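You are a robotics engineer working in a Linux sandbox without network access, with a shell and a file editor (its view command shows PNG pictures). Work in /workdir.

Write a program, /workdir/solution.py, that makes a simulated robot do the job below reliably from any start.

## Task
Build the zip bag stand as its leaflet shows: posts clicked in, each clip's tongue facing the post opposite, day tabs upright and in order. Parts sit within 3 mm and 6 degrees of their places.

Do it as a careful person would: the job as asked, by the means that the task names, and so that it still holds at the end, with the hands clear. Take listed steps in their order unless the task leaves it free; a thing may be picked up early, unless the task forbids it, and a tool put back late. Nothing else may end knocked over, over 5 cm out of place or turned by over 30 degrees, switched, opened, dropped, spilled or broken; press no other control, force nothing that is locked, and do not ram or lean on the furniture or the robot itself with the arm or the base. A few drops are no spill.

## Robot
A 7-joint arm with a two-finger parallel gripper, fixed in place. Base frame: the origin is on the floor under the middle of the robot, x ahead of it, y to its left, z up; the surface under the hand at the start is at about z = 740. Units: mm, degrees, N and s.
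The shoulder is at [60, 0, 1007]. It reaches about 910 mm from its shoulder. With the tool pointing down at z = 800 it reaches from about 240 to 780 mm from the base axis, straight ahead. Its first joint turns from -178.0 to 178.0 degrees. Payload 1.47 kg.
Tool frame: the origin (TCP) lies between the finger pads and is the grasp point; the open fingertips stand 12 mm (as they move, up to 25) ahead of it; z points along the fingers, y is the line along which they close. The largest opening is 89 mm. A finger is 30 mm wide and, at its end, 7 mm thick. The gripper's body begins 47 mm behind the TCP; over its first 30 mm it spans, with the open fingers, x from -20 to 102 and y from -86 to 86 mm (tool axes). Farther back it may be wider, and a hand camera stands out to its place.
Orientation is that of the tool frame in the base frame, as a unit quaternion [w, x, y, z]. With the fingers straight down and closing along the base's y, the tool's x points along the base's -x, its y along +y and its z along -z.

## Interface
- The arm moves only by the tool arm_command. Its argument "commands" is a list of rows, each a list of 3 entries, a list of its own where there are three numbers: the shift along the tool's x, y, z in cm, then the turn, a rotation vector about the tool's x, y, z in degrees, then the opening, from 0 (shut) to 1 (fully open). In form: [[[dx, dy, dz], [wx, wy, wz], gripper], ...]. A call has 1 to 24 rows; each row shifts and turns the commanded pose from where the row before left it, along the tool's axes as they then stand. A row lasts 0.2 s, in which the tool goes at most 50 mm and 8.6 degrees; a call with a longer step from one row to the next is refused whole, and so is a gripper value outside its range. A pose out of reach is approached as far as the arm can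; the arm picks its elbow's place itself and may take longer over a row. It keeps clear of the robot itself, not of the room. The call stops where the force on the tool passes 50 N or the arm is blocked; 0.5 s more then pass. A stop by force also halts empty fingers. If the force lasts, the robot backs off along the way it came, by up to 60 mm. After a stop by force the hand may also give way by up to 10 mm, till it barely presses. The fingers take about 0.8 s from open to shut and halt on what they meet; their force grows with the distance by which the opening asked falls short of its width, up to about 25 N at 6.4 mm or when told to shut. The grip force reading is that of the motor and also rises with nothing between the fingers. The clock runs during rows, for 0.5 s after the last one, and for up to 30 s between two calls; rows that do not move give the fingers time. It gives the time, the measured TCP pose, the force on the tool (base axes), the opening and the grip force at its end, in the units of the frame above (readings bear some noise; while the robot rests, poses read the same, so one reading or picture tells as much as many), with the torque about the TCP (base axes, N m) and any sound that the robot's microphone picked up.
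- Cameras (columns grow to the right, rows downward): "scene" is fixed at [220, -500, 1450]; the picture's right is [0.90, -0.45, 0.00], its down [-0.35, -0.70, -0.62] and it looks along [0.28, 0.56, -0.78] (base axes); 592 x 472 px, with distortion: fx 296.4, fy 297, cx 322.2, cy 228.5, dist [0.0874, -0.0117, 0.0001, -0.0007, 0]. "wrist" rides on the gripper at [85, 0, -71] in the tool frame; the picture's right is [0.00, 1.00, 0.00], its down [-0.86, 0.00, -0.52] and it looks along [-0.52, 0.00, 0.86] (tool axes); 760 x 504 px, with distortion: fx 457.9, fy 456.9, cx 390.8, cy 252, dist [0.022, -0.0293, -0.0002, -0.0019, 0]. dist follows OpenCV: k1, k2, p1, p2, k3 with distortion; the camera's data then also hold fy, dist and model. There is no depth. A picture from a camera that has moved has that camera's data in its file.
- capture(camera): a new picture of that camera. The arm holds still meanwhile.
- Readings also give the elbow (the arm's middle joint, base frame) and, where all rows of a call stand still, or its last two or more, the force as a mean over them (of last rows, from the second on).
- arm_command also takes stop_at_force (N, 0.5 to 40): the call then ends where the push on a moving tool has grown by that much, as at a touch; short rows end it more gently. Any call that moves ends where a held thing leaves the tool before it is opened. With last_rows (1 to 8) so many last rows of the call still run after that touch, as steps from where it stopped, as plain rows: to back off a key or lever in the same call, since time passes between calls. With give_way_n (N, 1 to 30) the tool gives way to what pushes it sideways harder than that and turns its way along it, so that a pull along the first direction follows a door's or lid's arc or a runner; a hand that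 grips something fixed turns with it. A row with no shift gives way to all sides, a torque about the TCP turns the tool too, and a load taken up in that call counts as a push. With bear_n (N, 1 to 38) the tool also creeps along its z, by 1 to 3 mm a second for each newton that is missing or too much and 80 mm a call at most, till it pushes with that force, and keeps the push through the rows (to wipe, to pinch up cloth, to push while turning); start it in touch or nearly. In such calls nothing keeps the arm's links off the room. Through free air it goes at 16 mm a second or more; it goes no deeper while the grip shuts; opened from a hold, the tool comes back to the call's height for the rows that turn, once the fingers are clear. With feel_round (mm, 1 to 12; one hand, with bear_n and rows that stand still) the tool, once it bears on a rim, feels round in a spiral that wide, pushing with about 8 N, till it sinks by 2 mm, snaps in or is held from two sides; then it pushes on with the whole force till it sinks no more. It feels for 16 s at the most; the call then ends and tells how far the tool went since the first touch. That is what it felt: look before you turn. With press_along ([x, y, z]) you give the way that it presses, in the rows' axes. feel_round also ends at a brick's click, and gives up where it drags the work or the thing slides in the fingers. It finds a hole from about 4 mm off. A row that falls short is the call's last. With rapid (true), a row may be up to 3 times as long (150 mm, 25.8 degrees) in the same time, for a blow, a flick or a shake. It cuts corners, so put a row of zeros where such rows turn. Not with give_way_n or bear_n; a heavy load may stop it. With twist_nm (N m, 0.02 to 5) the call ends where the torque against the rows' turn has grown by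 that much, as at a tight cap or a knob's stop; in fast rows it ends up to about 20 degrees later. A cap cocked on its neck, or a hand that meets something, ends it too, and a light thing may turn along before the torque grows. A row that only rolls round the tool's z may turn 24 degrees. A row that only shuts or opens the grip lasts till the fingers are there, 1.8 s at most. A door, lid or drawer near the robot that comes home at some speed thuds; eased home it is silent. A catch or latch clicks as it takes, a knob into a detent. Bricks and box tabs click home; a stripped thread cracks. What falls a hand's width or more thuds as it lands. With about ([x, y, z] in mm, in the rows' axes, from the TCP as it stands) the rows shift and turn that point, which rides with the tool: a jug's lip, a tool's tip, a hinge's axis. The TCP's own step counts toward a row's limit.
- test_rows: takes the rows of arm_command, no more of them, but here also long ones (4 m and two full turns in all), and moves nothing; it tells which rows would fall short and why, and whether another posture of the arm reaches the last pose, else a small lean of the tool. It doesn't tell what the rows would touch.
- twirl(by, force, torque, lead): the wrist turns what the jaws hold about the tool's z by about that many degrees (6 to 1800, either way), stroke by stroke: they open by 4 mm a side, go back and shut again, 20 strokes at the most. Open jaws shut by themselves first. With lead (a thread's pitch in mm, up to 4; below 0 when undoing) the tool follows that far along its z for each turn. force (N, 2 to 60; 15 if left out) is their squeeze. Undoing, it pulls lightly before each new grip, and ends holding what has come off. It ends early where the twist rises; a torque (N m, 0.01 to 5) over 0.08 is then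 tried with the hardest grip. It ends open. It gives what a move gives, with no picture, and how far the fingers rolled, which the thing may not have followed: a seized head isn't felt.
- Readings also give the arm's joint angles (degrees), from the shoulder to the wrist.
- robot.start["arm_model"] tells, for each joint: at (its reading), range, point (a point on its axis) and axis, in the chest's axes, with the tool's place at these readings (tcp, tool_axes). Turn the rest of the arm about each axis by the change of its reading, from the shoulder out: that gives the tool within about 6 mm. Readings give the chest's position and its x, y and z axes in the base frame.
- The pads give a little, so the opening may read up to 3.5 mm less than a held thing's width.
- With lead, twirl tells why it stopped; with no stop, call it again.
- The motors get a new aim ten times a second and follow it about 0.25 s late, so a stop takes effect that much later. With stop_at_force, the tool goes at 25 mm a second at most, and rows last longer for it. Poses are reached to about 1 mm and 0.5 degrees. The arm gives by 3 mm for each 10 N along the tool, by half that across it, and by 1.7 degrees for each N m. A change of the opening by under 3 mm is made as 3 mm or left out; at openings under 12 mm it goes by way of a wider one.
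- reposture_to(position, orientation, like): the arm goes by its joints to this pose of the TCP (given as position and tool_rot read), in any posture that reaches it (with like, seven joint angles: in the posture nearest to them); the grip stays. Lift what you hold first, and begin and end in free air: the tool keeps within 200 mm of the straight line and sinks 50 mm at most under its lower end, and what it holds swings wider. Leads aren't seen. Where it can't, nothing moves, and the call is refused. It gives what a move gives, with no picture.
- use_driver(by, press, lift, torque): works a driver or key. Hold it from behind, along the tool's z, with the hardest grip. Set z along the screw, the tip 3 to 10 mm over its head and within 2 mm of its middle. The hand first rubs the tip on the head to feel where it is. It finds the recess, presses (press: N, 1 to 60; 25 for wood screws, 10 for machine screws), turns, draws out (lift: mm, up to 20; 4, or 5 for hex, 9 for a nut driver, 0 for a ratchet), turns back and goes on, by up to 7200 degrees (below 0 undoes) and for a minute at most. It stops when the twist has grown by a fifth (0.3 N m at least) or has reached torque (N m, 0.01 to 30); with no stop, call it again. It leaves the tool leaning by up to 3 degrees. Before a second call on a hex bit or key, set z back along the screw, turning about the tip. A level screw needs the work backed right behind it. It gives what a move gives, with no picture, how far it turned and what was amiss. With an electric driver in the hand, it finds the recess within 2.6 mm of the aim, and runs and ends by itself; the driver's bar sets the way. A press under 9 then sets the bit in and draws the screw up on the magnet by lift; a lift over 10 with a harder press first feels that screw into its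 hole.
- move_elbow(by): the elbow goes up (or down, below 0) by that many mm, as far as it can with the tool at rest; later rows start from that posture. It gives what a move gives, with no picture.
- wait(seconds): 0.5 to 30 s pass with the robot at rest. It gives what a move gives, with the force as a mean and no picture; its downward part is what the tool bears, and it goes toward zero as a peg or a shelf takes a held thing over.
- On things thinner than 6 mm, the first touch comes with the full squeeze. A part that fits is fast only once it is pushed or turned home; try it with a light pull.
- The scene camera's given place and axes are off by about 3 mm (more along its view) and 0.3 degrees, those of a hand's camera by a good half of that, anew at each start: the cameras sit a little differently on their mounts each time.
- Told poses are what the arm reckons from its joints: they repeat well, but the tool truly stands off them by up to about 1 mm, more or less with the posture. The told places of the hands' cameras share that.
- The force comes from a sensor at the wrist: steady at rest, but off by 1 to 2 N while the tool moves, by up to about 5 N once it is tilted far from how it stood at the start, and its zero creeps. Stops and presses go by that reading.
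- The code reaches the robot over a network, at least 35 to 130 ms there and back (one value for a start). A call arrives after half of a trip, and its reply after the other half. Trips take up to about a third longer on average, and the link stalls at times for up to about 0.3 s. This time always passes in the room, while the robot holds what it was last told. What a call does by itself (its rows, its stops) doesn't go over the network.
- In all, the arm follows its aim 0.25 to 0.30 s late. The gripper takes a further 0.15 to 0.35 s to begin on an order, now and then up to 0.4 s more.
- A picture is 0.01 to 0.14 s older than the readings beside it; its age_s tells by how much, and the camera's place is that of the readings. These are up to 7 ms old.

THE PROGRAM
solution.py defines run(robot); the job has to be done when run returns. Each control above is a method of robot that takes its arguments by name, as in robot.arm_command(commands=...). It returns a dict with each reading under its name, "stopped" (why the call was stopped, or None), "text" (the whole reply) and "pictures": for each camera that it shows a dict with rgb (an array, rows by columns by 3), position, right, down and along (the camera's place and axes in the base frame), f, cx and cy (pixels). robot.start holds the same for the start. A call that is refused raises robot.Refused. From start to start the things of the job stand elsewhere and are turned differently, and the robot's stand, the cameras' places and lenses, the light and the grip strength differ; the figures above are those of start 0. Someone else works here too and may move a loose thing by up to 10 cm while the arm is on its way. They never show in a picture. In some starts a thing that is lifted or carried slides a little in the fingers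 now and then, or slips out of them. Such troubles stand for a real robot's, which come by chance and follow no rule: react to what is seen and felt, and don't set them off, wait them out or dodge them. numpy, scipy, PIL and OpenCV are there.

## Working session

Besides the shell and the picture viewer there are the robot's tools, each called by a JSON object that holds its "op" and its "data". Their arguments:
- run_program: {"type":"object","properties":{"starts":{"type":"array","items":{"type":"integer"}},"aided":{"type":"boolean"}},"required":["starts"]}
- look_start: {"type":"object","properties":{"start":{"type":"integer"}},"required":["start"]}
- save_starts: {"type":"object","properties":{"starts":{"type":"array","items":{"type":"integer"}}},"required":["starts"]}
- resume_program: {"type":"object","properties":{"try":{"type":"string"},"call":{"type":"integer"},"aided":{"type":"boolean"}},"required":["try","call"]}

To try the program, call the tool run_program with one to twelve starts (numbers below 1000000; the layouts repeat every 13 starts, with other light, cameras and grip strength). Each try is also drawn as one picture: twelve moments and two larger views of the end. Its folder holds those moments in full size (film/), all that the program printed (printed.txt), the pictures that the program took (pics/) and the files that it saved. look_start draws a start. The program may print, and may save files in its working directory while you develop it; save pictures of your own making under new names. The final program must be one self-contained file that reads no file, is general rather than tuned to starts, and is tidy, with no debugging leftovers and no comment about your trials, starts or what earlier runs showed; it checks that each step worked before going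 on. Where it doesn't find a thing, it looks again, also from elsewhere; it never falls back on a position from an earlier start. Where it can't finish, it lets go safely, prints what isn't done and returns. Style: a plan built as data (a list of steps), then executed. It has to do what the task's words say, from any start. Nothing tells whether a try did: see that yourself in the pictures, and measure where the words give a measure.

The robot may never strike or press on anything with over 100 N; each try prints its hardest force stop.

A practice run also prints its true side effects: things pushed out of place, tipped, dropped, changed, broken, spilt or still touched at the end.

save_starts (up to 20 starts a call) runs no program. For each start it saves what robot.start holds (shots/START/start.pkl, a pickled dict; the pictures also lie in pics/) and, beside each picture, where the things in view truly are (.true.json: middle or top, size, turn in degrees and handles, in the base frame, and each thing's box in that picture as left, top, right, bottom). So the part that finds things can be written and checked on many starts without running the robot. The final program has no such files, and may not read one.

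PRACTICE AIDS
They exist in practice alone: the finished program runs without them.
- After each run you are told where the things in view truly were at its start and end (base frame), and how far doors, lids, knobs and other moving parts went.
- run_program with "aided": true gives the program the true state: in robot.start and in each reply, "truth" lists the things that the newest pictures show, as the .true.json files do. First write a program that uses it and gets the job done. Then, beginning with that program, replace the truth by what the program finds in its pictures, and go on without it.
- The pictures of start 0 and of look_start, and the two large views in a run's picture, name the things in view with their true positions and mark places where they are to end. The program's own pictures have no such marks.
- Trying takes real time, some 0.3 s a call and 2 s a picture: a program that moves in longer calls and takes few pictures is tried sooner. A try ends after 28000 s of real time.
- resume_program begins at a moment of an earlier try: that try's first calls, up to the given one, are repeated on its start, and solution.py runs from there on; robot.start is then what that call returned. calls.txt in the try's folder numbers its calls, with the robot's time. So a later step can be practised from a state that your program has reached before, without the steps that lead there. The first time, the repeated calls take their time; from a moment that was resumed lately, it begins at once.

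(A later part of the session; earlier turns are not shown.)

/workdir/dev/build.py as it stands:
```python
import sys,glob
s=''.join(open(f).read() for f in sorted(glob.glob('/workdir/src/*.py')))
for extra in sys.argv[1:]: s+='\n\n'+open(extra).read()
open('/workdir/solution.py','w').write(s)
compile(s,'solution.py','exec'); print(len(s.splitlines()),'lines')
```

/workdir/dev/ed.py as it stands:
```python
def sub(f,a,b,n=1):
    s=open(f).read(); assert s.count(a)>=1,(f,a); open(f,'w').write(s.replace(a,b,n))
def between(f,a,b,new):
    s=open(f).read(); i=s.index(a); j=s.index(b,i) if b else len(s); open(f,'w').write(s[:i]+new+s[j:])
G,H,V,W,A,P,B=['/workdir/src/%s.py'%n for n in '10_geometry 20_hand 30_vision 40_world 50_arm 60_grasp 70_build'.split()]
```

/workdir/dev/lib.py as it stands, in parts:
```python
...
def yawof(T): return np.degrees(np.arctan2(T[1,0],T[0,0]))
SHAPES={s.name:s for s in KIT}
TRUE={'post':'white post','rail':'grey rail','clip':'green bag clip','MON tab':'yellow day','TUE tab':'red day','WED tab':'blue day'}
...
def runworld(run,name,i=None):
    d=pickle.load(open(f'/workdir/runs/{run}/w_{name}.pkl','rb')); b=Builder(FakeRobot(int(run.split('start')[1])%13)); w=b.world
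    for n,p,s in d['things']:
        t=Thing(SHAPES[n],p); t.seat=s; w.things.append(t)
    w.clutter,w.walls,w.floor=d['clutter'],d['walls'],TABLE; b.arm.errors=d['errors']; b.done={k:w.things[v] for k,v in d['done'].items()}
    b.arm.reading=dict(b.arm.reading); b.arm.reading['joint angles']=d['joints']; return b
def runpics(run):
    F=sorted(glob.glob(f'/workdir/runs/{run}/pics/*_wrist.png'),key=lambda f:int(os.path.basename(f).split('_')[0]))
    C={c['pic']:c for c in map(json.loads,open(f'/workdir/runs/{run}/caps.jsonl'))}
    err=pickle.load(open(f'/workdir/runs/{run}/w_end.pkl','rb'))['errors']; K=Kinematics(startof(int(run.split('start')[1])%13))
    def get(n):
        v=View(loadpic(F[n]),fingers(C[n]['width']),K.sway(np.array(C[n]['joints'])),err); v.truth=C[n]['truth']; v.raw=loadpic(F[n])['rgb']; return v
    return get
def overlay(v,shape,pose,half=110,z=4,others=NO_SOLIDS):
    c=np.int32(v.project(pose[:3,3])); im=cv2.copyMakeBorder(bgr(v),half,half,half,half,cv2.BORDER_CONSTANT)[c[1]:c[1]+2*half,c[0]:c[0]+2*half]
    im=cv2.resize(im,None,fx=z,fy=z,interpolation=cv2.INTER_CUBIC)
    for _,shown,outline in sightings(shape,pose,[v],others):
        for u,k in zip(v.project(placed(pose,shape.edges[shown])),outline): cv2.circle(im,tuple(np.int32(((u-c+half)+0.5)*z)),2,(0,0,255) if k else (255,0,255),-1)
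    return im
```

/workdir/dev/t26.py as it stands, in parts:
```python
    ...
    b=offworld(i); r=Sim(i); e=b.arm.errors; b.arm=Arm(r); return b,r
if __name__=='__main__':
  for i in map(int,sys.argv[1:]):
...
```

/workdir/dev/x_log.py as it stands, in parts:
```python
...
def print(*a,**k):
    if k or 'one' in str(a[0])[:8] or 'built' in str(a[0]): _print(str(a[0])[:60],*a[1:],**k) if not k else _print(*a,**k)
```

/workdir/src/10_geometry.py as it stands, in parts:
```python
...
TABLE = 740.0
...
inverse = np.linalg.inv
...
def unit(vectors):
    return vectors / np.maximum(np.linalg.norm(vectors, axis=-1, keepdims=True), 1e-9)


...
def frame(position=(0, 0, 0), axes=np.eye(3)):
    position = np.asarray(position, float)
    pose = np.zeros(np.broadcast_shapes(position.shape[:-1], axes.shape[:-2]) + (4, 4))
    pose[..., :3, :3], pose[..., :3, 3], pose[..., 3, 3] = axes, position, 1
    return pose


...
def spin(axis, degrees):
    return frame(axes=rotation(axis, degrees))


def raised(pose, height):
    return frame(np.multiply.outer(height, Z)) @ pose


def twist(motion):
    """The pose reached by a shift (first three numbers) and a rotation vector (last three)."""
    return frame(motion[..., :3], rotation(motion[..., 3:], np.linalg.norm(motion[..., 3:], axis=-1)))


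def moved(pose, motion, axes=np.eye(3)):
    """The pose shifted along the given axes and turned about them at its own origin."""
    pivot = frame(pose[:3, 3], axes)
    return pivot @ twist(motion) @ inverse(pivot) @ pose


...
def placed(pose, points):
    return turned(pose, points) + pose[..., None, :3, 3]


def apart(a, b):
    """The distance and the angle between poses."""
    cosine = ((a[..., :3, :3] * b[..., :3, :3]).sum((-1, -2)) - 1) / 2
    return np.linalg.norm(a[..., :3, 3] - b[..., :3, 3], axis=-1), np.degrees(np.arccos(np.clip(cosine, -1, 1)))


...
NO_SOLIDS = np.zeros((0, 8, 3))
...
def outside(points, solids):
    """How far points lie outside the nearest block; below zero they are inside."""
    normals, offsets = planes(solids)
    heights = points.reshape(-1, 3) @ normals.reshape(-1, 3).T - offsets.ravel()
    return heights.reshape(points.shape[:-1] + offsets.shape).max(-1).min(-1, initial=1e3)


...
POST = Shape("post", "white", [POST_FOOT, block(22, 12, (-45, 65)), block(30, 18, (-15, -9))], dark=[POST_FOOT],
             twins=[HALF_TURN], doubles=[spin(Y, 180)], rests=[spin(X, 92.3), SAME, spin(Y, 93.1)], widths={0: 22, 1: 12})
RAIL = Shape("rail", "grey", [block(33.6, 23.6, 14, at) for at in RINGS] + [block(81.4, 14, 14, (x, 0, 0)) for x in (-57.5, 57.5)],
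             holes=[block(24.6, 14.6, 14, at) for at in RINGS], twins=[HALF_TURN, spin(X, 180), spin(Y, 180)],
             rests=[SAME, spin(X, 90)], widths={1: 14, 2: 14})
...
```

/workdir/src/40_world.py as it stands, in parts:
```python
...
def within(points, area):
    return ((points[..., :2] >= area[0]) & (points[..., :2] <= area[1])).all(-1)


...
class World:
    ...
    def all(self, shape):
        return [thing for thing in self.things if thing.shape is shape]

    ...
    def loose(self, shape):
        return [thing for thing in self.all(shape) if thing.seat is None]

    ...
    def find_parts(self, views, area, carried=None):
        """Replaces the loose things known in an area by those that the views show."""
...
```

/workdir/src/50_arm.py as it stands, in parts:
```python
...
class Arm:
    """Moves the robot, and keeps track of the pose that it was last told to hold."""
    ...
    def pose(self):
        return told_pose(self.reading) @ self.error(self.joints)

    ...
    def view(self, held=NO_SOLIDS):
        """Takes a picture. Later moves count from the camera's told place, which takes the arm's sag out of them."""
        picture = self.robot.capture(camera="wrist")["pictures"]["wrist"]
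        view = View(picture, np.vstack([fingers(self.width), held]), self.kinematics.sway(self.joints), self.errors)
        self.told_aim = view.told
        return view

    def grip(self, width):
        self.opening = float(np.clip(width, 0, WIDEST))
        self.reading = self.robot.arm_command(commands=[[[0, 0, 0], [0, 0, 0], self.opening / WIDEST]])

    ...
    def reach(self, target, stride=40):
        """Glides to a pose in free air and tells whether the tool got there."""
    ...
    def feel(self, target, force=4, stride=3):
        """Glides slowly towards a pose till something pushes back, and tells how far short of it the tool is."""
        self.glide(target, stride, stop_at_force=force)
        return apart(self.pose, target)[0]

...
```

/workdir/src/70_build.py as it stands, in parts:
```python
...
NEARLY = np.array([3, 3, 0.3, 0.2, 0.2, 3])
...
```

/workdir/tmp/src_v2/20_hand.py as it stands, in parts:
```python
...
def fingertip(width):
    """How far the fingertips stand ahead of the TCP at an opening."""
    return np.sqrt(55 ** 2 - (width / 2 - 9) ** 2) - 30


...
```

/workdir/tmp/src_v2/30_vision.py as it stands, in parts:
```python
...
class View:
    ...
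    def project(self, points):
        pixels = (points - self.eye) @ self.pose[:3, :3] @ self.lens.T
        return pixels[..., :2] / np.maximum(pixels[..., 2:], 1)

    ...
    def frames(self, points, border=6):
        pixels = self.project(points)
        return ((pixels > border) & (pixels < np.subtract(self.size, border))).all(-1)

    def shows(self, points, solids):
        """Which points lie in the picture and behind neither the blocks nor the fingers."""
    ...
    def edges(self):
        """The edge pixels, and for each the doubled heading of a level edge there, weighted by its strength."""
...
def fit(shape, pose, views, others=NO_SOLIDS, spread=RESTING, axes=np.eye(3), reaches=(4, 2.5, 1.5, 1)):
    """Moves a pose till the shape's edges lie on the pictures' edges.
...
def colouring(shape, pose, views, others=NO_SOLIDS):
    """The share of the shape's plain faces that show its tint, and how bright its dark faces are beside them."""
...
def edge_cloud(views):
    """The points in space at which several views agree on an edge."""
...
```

View /workdir/tmp/a.png

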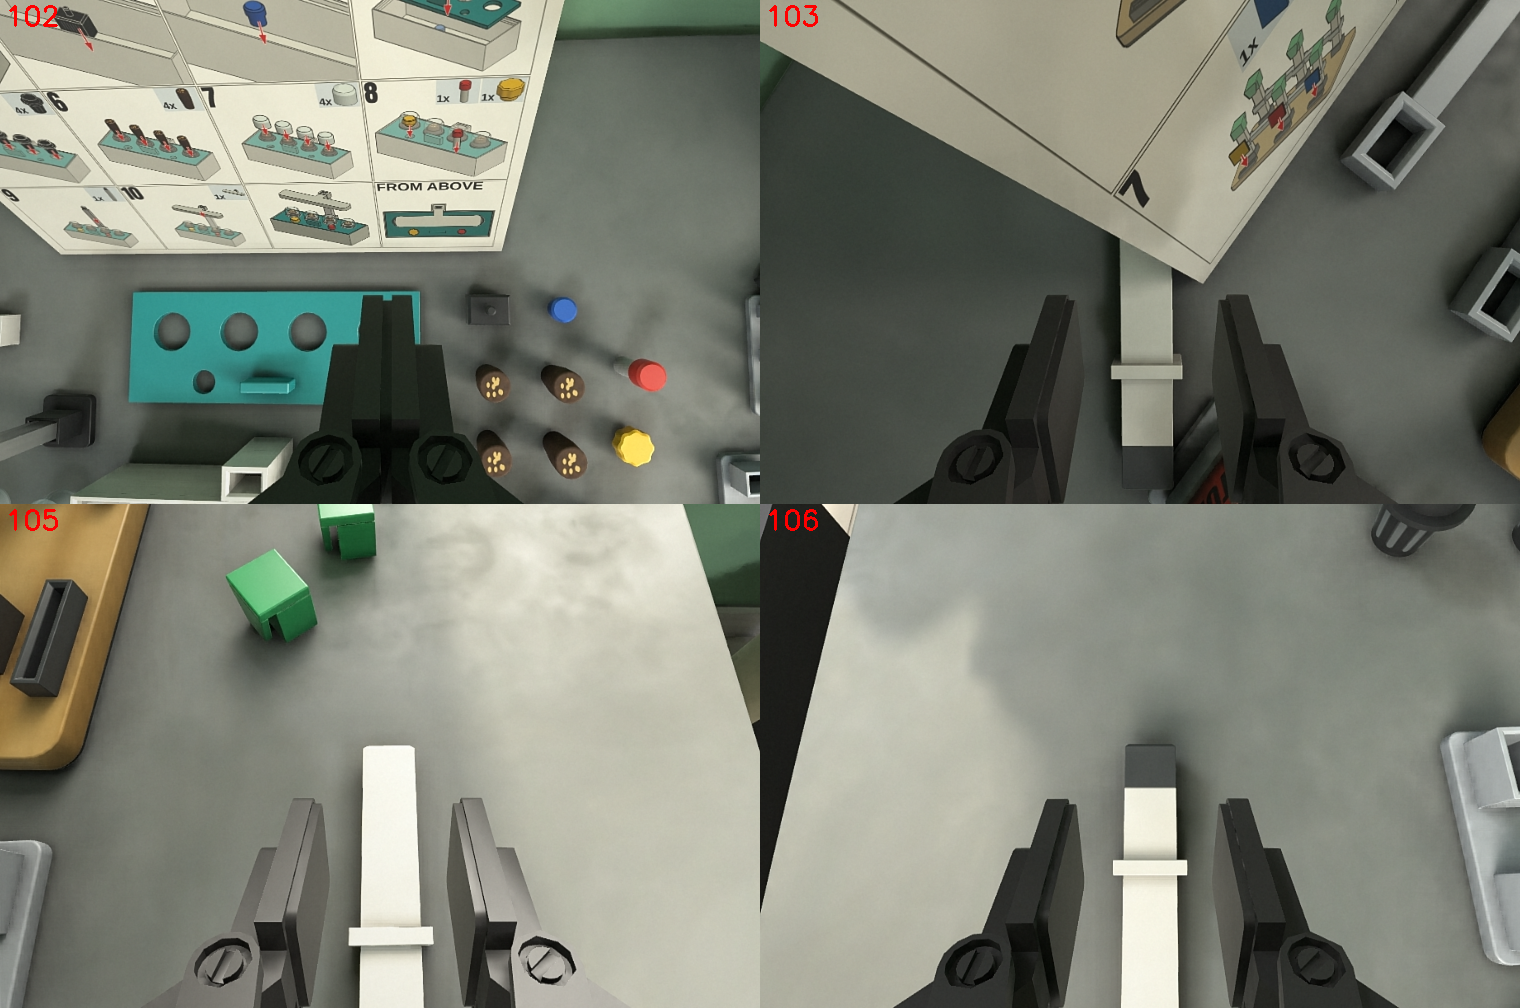

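```bash
cd /workdir; cat > dev/x_probe.py <<'E'
def run(robot):
    arm=Arm(robot); arm.grip(36)
    T=lambda x,y,z,yaw:frame((x,y,z))@spin(Z,yaw)@spin(X,180)
    arm.reach(T(480,62,960,90))
    for d in (13.5,14.5,16,19,22,25,29,33,38):
        p=T(539-18-d,62,878-72+fingertip(36),90)
        arm.reach(raised(p,75)); arm.view(); arm.reach(raised(p,73))
        arm.feel(p,1.5,1); r=arm.reading
        print('outer',d,'gap',round(539-18-arm.pose[0,3],1),'tip below top',round(878-(arm.pose[2,3]-fingertip(36)),1),r['wrist_force'],bool(r['stopped']))
        arm.reach(raised(p,75))
    arm.reach(T(480,62,960,90)); arm.reach(T(480,62,960,180)); arm.grip(8)
    for d in (16,17.5,19,21):
        p=T(539-d,62,878-70+fingertip(8),180)
        arm.reach(raised(p,75)); arm.view(); arm.reach(raised(p,73))
        arm.feel(p,1.5,1); r=arm.reading
        print('side',d,'gap',round(539-arm.pose[0,3],1),'tip below top',round(878-(arm.pose[2,3]-fingertip(8)),1),r['wrist_force'],bool(r['stopped']))
        arm.reach(raised(p,75))
E
python3 dev/build.py dev/x_probe.py; cd dev; cat > t31.py <<'E'
from lib import *
get=runpics('017_start16'); b=runworld('017_start16','front_right_post'); w=b.world
t=w.loose(POST)[0]; print(t.pose); ims=[]
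for n in (105,106):
    v=get(n); print([x for x in v.truth if 'post' in x['name'] and x['centre'][0]<450])
    for p in (t.pose,moved(t.pose,np.array([-0.4,2.1,0,0,0,.9]))):
      for d in POST.doubles:
        m=fit(POST,p@d,[v],NO_SOLIDS,NEARLY); print(n,round(m.support,2),apart(m.pose,p@d),colouring(POST,m.pose,[v]))
    m=fit(POST,t.pose,[v],NO_SOLIDS,NEARLY); ims.append(overlay(v,POST,m.pose,190,2))
cv2.imwrite('../tmp/a.png',np.hstack(ims))
E
python3 t31.py
```

```text
1691 lines
[[  1.     0.     0.01 380.43]
 [  0.01  -0.04  -1.   -24.26]
 [  0.     1.    -0.04 748.31]
 [  0.     0.     0.     1.  ]]
[]
105 0.81 (np.float64(0.8623017741644493), np.float64(0.22024641024102626)) (np.float64(0.99609375), nan)
105 0.5 (np.float64(1.768858864820509), np.float64(0.21389465254613255)) (np.float64(0.9948979591836735), np.float64(1.0236143637782982))
105 0.81 (np.float64(1.3505471836634904), np.float64(0.6761162869142057)) (np.float64(0.99609375), nan)
105 0.49 (np.float64(0.3568558078239541), np.float64(0.679676289541881)) (np.float64(0.9948979591836735), np.float64(1.0235167837626855))
[]
106 0.84 (np.float64(0.38364450665919986), np.float64(0.21468737864834628)) (np.float64(0.995475113122172), np.float64(0.32307394502516457))
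106 0.47 (np.float64(0.2794993644240721), np.float64(0.2120267428505741)) (np.float64(0.9960629921259843), nan)
106 0.84 (np.float64(1.9540353464842317), np.float64(0.6831811818780138)) (np.float64(0.995475113122172), np.float64(0.32307394502516457))
106 0.47 (np.float64(2.198212630619931), np.float64(0.6772494634830747)) (np.float64(0.9960629921259843), nan)
```

{"op": "run_program", "data": {"starts": [0], "aided": true}}

```text
start 0: the program ran to its end; ended at 279 s after 109 calls; force stops 0; side effects: none; picture: runs/019_start0/film.png
truly, at the start (base frame, mm): grey rail middle [718.0, -132.0, 747.0], turned -91.0 degrees; grey rail middle [769.0, -171.0, 747.0], turned -89.0 degrees; green bag clip middle [567.0, -364.0, 753.0], turned -13.0 degrees; green bag clip middle [754.0, -400.0, 753.0], turned 47.0 degrees; green bag clip middle [596.0, -498.0, 753.0], turned -105.0 degrees; green bag clip middle [640.0, -375.0, 753.0], turned 146.0 degrees; green bag clip middle [512.0, -417.0, 753.0], turned -169.0 degrees; green bag clip middle [420.0, -298.0, 753.0], turned 96.0 degrees; yellow day tab middle [735.0, 95.0, 769.0], turned -90.0 degrees; red day tab middle [773.0, 95.0, 769.0], turned -90.0 degrees; blue day tab middle [697.0, 95.0, 769.0], turned -90.0 degrees; white post middle [699.0, 188.0, 749.0], turned -174.0 degrees; white post middle [471.0, 62.0, 749.0], turned -150.0 degrees; white post middle [545.0, 62.0, 813.0], turned 87.0 degrees; white post middle [387.0, 174.0, 749.0], turned 180.0 degrees; white post middle [438.0, -158.0, 749.0], turned 30.0 degrees
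truly, at the end (base frame, mm): grey rail middle [718.0, -132.0, 747.0], turned -91.0 degrees; grey rail middle [769.0, -171.0, 747.0], turned -89.0 degrees; green bag clip middle [567.0, -364.0, 753.0], turned -13.0 degrees; green bag clip middle [754.0, -400.0, 753.0], turned 47.0 degrees; green bag clip middle [596.0, -498.0, 753.0], turned -105.0 degrees; green bag clip middle [640.0, -375.0, 753.0], turned 146.0 degrees; green bag clip middle [512.0, -417.0, 753.0], turned -169.0 degrees; green bag clip middle [420.0, -298.0, 753.0], turned 96.0 degrees; yellow day tab middle [735.0, 95.0, 769.0], turned -90.0 degrees; red day tab middle [773.0, 95.0, 769.0], turned -90.0 degrees; blue day tab middle [697.0, 95.0, 769.0], turned -90.0 degrees; white post middle [699.0, 188.0, 749.0], turned -174.0 degrees; white post middle [471.0, 62.0, 749.0], turned -150.0 degrees; white post middle [614.0, 34.0, 754.0], turned -2.0 degrees; white post middle [387.0, 174.0, 749.0], turned 180.0 degrees; white post middle [438.0, -158.0, 749.0], turned 30.0 degrees
outer 13.5 gap 13.0 tip below top 73.4 [0.3, -0.1, 0.2] False
outer 14.5 gap 14.7 tip below top 72.5 [0.1, 0.2, -0.1] False
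outer 16 gap 16.1 tip below top 72.5 [0.0, 0.2, 0.3] False
outer 19 gap 19.2 tip below top 73.3 [0.1, 0.2, 0.1] False
outer 22 gap 22.8 tip below top 72.9 [0.0, 0.2, 0.3] False
outer 25 gap 25.2 tip below top 73.5 [0.0, 0.1, 0.2] False
outer 29 gap 29.8 tip below top 72.5 [0.0, 0.3, 0.1] False
outer 33 gap 32.9 tip below top 73.7 [0.1, 0.0, 0.1] False
outer 38 gap 38.7 tip below top 72.9 [0.2, 0.0, 0.2] False
side 16 gap 16.1 tip below top 70.8 [0.1, 0.1, 0.2] False
side 17.5 gap 17.8 tip below top 70.5 [0.1, 0.2, 0.2] False
side 19 gap 19.1 tip below top 71.2 [0.2, -0.1, 0.1] False
side 21 gap 20.6 tip below top 70.6 [0.2, 0.0, 0.1] False
```

```bash
cd /workdir/dev; cat > drops.py <<'E'
from lib import *
def cases(runs=('017_start0','017_start5','017_start6','017_start11')):
    for run in runs:
        C={c['pic']:c for c in map(json.loads,open(f'/workdir/runs/{run}/caps.jsonl'))}
        for d in map(json.loads,open(f'/workdir/runs/{run}/drops.jsonl')):
            shape=SHAPES[d['shape']]; T={}
            for n in range(d['p0'],d['p1']+1):
                for x in C[n]['truth'] or []:
                    if TRUE[shape.name] in x['name']: T[tuple(np.round(np.array(x['centre'])/3))]=x
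            d['run']=run; d['all']=list(T.values()); d['shape']=shape; yield d
def load(d):
    get=runpics(d['run']); b=runworld(d['run'],'d%d'%d['k']); V=[get(n) for n in range(d['p0'],d['p1']+1)]
    known=b.world.all(d['shape']); d['new']=[x for x in d['all'] if all(np.linalg.norm(t.place-x['centre'])>6 for t in known) and within(np.array(x['centre']),np.array(d['area']))]
    return b,V
def report(d,w):
    out=[]
    for x in d['new']:
        t=min(w.all(d['shape']),key=lambda t:np.linalg.norm(t.place-x['centre']),default=None); e=np.linalg.norm(t.place-x['centre']) if t else 99
        tl=np.degrees(np.arccos(np.clip(t.pose[2,2],-1,1))) if t else 0; dt=abs(tl-x['tilt'])
        if d['shape'] is RAIL: dt=min(dt,abs(180-tl-x['tilt']))
        out.append(('ok  ' if e<3 and dt<5 else 'MISS' if e>20 else 'BAD ')+f" {x['centre']} tilt {x['tilt']} yaw {x['yaw']}"+(f" e {e:.1f} tilt {tl:.0f} yaw {yawof(t.pose):.0f}" if e<20 else ''))
    return out
if __name__=='__main__':
    for d in cases(sys.argv[1:]):
        b,V=load(d); w=b.world; t0=time.time(); w.find_parts(V,np.array(d['area']))
        for o in report(d,w) or ['-']: print(d['run'][4:],d['k'],d['shape'].name,len(V),o,'%.0fs'%(time.time()-t0),flush=True)
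E
python3 -c "
from drops import *
d=next(cases()); print(d['all'][0])"
(python3 drops.py 017_start0 017_start5 > ../tmp/a.txt 2>&1 & python3 drops.py 017_start6 017_start11 > ../tmp/b.txt 2>&1; wait); cat ../tmp/a.txt ../tmp/b.txt | sed 's/\.0//g; s/start//'; grep -h "exp setback" ../runs/017_start{0,5,6,11}/log.txt | cut -c14- | sort | uniq -c
```

```text
{'name': 'green bag clip', 'centre': [567.0, -364.0, 753.0], 'size': [29.0, 27.0, 27.0], 'yaw': -13.0, 'tilt': 0, 'foot_top_z': [740.0, 767.0]}
0 0 clip 8 MISS [632, -63, 771] tilt 180 yaw 44 2s
0 1 MON tab 9 ok   [728, 90, 769] tilt 5 yaw -92 e 1.4 tilt 0 yaw 88 2s
0 2 post 6 MISS [610, -4, 773] tilt 107 yaw -2 3s
0 3 clip 9 MISS [617, -162, 771] tilt 0 yaw -12 2s
0 3 clip 9 MISS [631, -63, 771] tilt 180 yaw 44 2s
0 4 rail 9 MISS [746, -149, 752] tilt 90 yaw -91 5s
0 5 TUE tab 7 MISS [540, -83, 766] tilt 74 yaw -129 4s
0 6 clip 9 MISS [616, -171, 771] tilt 0 yaw 6 4s
0 6 clip 9 MISS [602, -143, 771] tilt 180 yaw -4 4s
0 6 clip 9 MISS [631, -63, 771] tilt 180 yaw 44 4s
0 7 post 9 MISS [599, -1, 766] tilt 96 yaw -5 8s
0 7 post 9 MISS [617, 50, 774] tilt 85 yaw -145 8s
0 9 clip 6 MISS [616, -171, 771] tilt 0 yaw 6 8s
0 9 clip 6 ok   [721, -155, 753] tilt 180 yaw -94 e 0.7 tilt 180 yaw -95 8s
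0 9 clip 6 MISS [602, -143, 771] tilt 180 yaw -4 8s
0 9 clip 6 MISS [634, -67, 771] tilt 180 yaw 52 8s
0 11 post 9 MISS [599, -1, 766] tilt 96 yaw -5 6s
0 11 post 9 ok   [445, -132, 749] tilt 92 yaw 81 e 0.3 tilt 92 yaw -99 6s
5 0 clip 8 BAD  [750, -275, 753] tilt 180 yaw -173 e 7.5 tilt 0 yaw 8 2s
5 1 MON tab 6 MISS [650, -178, 760] tilt 90 yaw 7 1s
5 2 post 9 MISS [605, -184, 1032] tilt 76 yaw -90 5s
5 2 post 9 MISS [633, -75, 1032] tilt 76 yaw -90 5s
5 2 post 9 MISS [598, 37, 1031] tilt 76 yaw -90 5s
5 2 post 9 MISS [729, 49, 1031] tilt 76 yaw -90 5s
5 2 post 9 MISS [739, -61, 1031] tilt 76 yaw -90 5s
5 2 post 9 MISS [716, -177, 1032] tilt 76 yaw -90 5s
5 2 post 9 MISS [850, -168, 1032] tilt 76 yaw -90 5s
5 2 post 9 MISS [856, -69, 1031] tilt 76 yaw -90 5s
5 2 post 9 MISS [838, 52, 1031] tilt 76 yaw -90 5s
5 3 clip 9 ok   [470, -327, 753] tilt 180 yaw -42 e 1.1 tilt 180 yaw -43 5s
5 4 rail 9 ok   [718, -255, 747] tilt 0 yaw -85 e 1.1 tilt 0 yaw -85 6s
5 5 TUE tab 9 BAD  [612, -154, 781] tilt 0 yaw -90 e 12.5 tilt 0 yaw -90 5s
5 6 clip 9 ok   [586, -524, 753] tilt 0 yaw -166 e 0.8 tilt 0 yaw -167 4s
5 7 post 9 ok   [676, -36, 751] tilt 93 yaw -58 e 1.3 tilt 93 yaw 123 3s
5 8 WED tab 7 MISS [660, -89, 760] tilt 90 yaw -103 4s
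5 9 clip 9 MISS [611, -238, 772] tilt 90 yaw -79 5s
5 10 rail 9 ok   [728, -245, 747] tilt 180 yaw -92 e 0.6 tilt 1 yaw -92 6s
5 11 post 8 MISS [677, -36, 751] tilt 93 yaw -58 5s
5 11 post 8 MISS [685, -59, 764] tilt 106 yaw 117 5s
5 12 clip 9 MISS [723, -246, 767] tilt 83 yaw -99 7s
5 12 clip 9 MISS [611, -238, 772] tilt 90 yaw -115 7s
6 0 clip 9 MISS [598, -53, 771] tilt 180 yaw 44 1s
6 1 MON tab 9 ok   [658, 46, 763] tilt 0 yaw -90 e 2.7 tilt 0 yaw -90 2s
6 2 post 3 ok   [387, 23, 749] tilt 92 yaw -77 e 1.3 tilt 92 yaw -77 1s
6 4 rail 9 ok   [751, -154, 747] tilt 0 yaw -86 e 1.3 tilt 1 yaw 94 3s
6 5 TUE tab 9 BAD  [608, -103, 781] tilt 90 yaw 3 e 11.6 tilt 0 yaw 89 2s
6 6 clip 9 MISS [615, -31, 771] tilt 90 yaw 16 1s
6 7 post 3 ok   [399, 22, 749] tilt 92 yaw -77 e 1.6 tilt 92 yaw -77 1s
6 8 WED tab 9 MISS [580, -201, 760] tilt 90 yaw -91 2s
6 9 clip 6 ok   [472, -285, 753] tilt 0 yaw -88 e 1.3 tilt 0 yaw -88 3s
6 11 post 9 MISS [615, -223, 823] tilt 0 yaw 90 2s
11 0 clip 6 ok   [421, -154, 753] tilt 180 yaw 9 e 1 tilt 180 yaw 9 1s
11 3 clip 9 MISS [627, -136, 771] tilt 180 yaw -158 1s
11 4 rail 9 ok   [706, -119, 747] tilt 0 yaw -93 e 2.1 tilt 0 yaw -93 3s
11 5 TUE tab 9 ok   [723, 117, 769] tilt 0 yaw -89 e 1.9 tilt 0 yaw 91 2s
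11 6 clip 9 MISS [627, -136, 771] tilt 180 yaw -158 2s
11 8 WED tab 7 MISS [570, -101, 781] tilt 5 yaw -90 6s
11 12 clip 6 MISS [592, -9, 771] tilt 90 yaw -33 2s
11 12 clip 6 MISS [613, -138, 772] tilt 90 yaw -178 2s
      1  exp setback the MON tab lies otherwise than it seemed
      1  exp setback the WED tab is not where it was seen
      2  exp setback the clip is not where it was seen
      2  exp setback the fingers met something
      2  exp setback the post is not where it was seen
      1  exp setback the rail is not where it was seen
      3  exp setback the way down is not free
```

```bash
cd /workdir/dev; python3 - <<'E'
from ed import *
s=open(V).read()
s+='''

def strays(shape, cloud, count):
    """Likely poses of a shape that may lie in any way, by how well its upper edges run through a cloud; the best first."""
    chance, tree = np.random.default_rng(0), cKDTree(cloud)

    def nearness(points):
        return np.maximum(0, 1 - (tree.query(points, distance_upper_bound=4)[0] / 4) ** 2)

    def along(origins, ways):
        across = unit(np.cross(ways, chance.normal(size=ways.shape)))
        return frame(origins, np.stack([ways, across, np.cross(ways, across)], -1))

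    def best(poses, samples, kept):
        some = np.linspace(0, len(shape.edges) - 1, samples).astype(int)
        poses = poses[placed(poses, shape.edges[some])[..., 2].min(1) > TABLE - 4]
        upper = (shape.sides[some] @ poses[:, None, 2, :3, None]).max((2, 3)) > 0.3
        return poses[np.argsort(-(nearness(placed(poses, shape.edges[some])) * upper).sum(1))[:kept]]

    def distinct(poses, kept):
        chosen = []
        while len(poses) and len(chosen) < kept:
            chosen.append(poses[0])
            poses = poses[np.linalg.norm(placed(poses, shape.corners) - placed(poses[0], shape.corners), axis=2).max(1) > 8]
        return chosen

    lines = cloud[chance.integers(len(cloud), size=(150000, 2))]
    lengths = np.linalg.norm(lines[:, 1] - lines[:, 0], axis=1)
    lines = lines[(lengths > min(0.6 * shape.radius, 30)) & (lengths < 1.6 * shape.radius)]
    lines = lines[nearness(np.linspace(lines[:, 0], lines[:, 1], 6, axis=1)[:, 1:-1]).min(1, initial=1) > 0.7]
    if not len(lines):
        return []
    lines, samples = lines[chance.integers(len(lines), size=30000)], chance.integers(len(shape.edges), size=30000)
    poses = along(lines.mean(1), unit(lines[:, 1] - lines[:, 0])) @ inverse(along(shape.edges[samples], shape.tangents[samples]))
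    polished = []
    for pose in distinct(best(best(poses, 24, 1500), 90, 300), 4 * count):
        for size in (3, 2, 1.3, 0.8):
            nudges = chance.normal(0, size, (60, 6)) * np.repeat([0.7, 40 / shape.radius], 3) * (np.arange(60) > 0)[:, None]
            pose = np.vstack([best(pose @ twist(nudges), 90, 1), pose[None]])[0]
        polished.append(pose)
    return distinct(best(np.array(polished), 150, 4 * count), count) if polished else []
'''
open(V,'w').write(s)
E
cat > t32.py <<'E'
from drops import *
out=[]
for d in cases(sys.argv[2:]):
    b,V=load(d); w=b.world; shape=d['shape']; area=np.array(d['area'])
    cloud=edge_cloud(V); cloud=cloud[within(cloud,area)&(cloud[:,2]>TABLE+2)]
    pickle.dump(cloud,open(f"../tmp/cloud_{d['run']}_{d['k']}.pkl",'wb'))
    cloud=cloud[outside(cloud,np.vstack([t.solids for t in w.things]))>2]; n1=len(cloud)
    bg=runworld(d['run'],'d0').world.clutter; cloud=cloud[cKDTree(bg).query(cloud)[0]>6]
    t0=time.time(); P=strays(shape,cloud,6) if len(cloud)>10 else []; t1=time.time()-t0
    for x in d['new']:
        if x['centre'][2]>1000: continue
        e=[np.linalg.norm(p[:3,3]-x['centre']) for p in P]; near=(np.linalg.norm(cloud-x['centre'],axis=1)<shape.radius+2).sum()
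        print(d['run'][9:],d['k'],shape.name,np.int32(x['centre']),x['tilt'],'cloud',n1,len(cloud),near,np.int32(e),'%.1fs'%t1,flush=True)
E
(python3 t32.py x 017_start0 017_start5 > ../tmp/a.txt 2>&1 & python3 t32.py x 017_start6 017_start11 > ../tmp/b.txt 2>&1; wait); cat ../tmp/a.txt ../tmp/b.txt | sed 's/  */ /g'
```

```text
0 0 clip [632 -63 771] 180 cloud 967 967 325 [1 5 4 5 6 2] 0.7s
0 1 MON tab [728 90 769] 5 cloud 2683 663 35 [ 11 4 23 151 3 159] 0.4s
0 2 post [610 -4 773] 107 cloud 588 588 354 [ 2 1 1 3 10 23] 0.5s
0 3 clip [ 617 -162 771] 0 cloud 1501 1501 225 [ 97 101 102 99 99 101] 0.8s
0 3 clip [631 -63 771] 180 cloud 1501 1501 384 [4 1 2 4 5 4] 0.8s
0 4 rail [ 746 -149 752] 90 cloud 2916 2183 1398 [ 2 1 6 11 1 3] 0.7s
0 5 TUE tab [540 -83 766] 74 cloud 1591 1591 281 [0 1 0 0 0 1] 0.7s
0 6 clip [ 616 -171 771] 0 cloud 2687 2687 203 [ 31 6 109 30 108 110] 0.7s
0 6 clip [ 602 -143 771] 180 cloud 2687 2687 230 [ 1 28 85 1 85 86] 0.7s
0 6 clip [631 -63 771] 180 cloud 2687 2687 328 [ 84 106 1 86 5 1] 0.7s
0 7 post [599 -1 766] 96 cloud 3242 3242 1082 [54 55 54 54 44 45] 0.6s
0 7 post [617 50 774] 85 cloud 3242 3242 1093 [ 1 1 1 1 23 22] 0.6s
0 9 clip [ 616 -171 771] 0 cloud 1018 993 25 [192 195 213 194 197 200] 0.5s
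0 9 clip [ 721 -155 753] 180 cloud 1018 993 126 [197 196 224 198 199 204] 0.5s
0 9 clip [ 602 -143 771] 180 cloud 1018 993 10 [166 170 186 168 171 174] 0.5s
0 9 clip [634 -67 771] 180 cloud 1018 993 66 [ 87 90 110 89 92 95] 0.5s
0 11 post [599 -1 766] 96 cloud 3902 3902 1357 [2 1 0 3 4 0] 0.7s
0 11 post [ 445 -132 749] 92 cloud 3902 3902 349 [200 202 202 202 204 202] 0.7s
5 0 clip [ 750 -275 753] 180 cloud 670 670 61 [338 332 170 172 98 102] 0.5s
5 1 MON tab [ 650 -178 760] 90 cloud 344 344 113 [9 8 1 9 9 1] 0.5s
5 3 clip [ 470 -327 753] 180 cloud 1847 1847 344 [1 4 6 2 2 8] 0.5s
5 4 rail [ 718 -255 747] 0 cloud 4760 2195 1925 [ 0 0 8 16 10 14] 0.6s
5 5 TUE tab [ 612 -154 781] 0 cloud 1232 1232 116 [50 51 50 51 50 51] 0.6s
5 6 clip [ 586 -524 753] 0 cloud 863 863 118 [274 161 276 285 163 274] 0.5s
5 7 post [676 -36 751] 93 cloud 2048 2048 822 [ 1 1 23 22 1 2] 0.5s
5 8 WED tab [660 -89 760] 90 cloud 1676 1676 302 [ 1 0 1 1 1 90] 0.6s
5 9 clip [ 611 -238 772] 90 cloud 1792 1792 198 [79 93 80 68 2 84] 0.5s
5 10 rail [ 728 -245 747] 180 cloud 3527 2987 1929 [ 0 0 1 1 10 22] 0.7s
5 11 post [677 -36 751] 93 cloud 2491 2491 1126 [25 25 28 40 40 46] 0.6s
5 11 post [685 -59 764] 106 cloud 2491 2491 1220 [ 2 2 1 25 23 25] 0.6s
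5 12 clip [ 723 -246 767] 83 cloud 2071 1856 140 [160 160 156 111 166 155] 0.6s
5 12 clip [ 611 -238 772] 90 cloud 2071 1856 85 [145 156 150 81 150 149] 0.6s
6 0 clip [598 -53 771] 180 cloud 1296 1296 413 [1 5 1 3 1 6] 0.8s
6 1 MON tab [658 46 763] 0 cloud 1242 1192 93 [17 16 17 16 17 16] 0.6s
6 2 post [387 23 749] 92 cloud 0 0 0 [] 0.0s
6 4 rail [ 751 -154 747] 0 cloud 2581 2268 1671 [1 1 1 1 6 2] 0.6s
6 5 TUE tab [ 608 -103 781] 90 cloud 1011 1010 89 [10 9 9 9 10 10] 0.6s
6 6 clip [615 -31 771] 90 cloud 1141 1138 292 [4 5 3 4 1 4] 0.7s
6 7 post [399 22 749] 92 cloud 0 0 0 [] 0.0s
6 8 WED tab [ 580 -201 760] 90 cloud 1891 1891 658 [1 1 1 1 1 1] 0.6s
6 9 clip [ 472 -285 753] 0 cloud 1022 1022 188 [146 150 144 147 152 152] 0.5s
6 11 post [ 615 -223 823] 0 cloud 1146 1146 305 [101 102 71 74 102 97] 0.5s
11 0 clip [ 421 -154 753] 180 cloud 292 292 42 [ 7 4 149 4 3 12] 0.4s
11 3 clip [ 627 -136 771] 180 cloud 946 946 324 [2 7 5 4 3 1] 0.7s
11 4 rail [ 706 -119 747] 0 cloud 2827 1440 1375 [ 1 3 3 4 6 25] 0.6s
11 5 TUE tab [723 117 769] 0 cloud 2308 859 81 [ 89 111 50 89 12 89] 0.5s
11 6 clip [ 627 -136 771] 180 cloud 649 649 114 [2 5 3 2 5 2] 0.4s
11 8 WED tab [ 570 -101 781] 5 cloud 904 904 83 [136 137 137 136 136 135] 0.6s
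11 12 clip [592 -9 771] 90 cloud 952 952 138 [128 114 7 109 108 111] 0.6s
11 12 clip [ 613 -138 772] 90 cloud 952 952 152 [232 223 126 218 219 220] 0.6s
```

```bash
cd /workdir/dev; cat > t33.py <<'E'
from drops import *
rows=[]
for d in cases():
    if (d['run'][9:],d['k']) not in [('0',0),('5',9),('6',6),('11',12),('5',12),('6',8),('0',5),('5',1)]: continue
    b,V=load(d); x=d['new'][0]; c=np.array(x['centre']); row=[]
    for v in V:
        if v.shows(c[None],NO_SOLIDS)[0] and v.frames(c,35):
            u=np.int32(v.project(c)); im=v.raw[...,::-1]; row.append(cv2.resize(im[u[1]-35:u[1]+35,u[0]-35:u[0]+35],None,fx=2.5,fy=2.5,interpolation=cv2.INTER_CUBIC))
    row=(row+[np.zeros((175,175,3),np.uint8)]*8)[:7]; cv2.putText(row[0],f"{d['run'][9:]}/{d['k']} {x['tilt']} {x['yaw']}",(2,14),0,.5,(0,0,255),1); rows.append(np.hstack(row))
cv2.imwrite('../tmp/a.png',np.vstack(rows))
E
python3 t33.py
```

```text
(no output)
```

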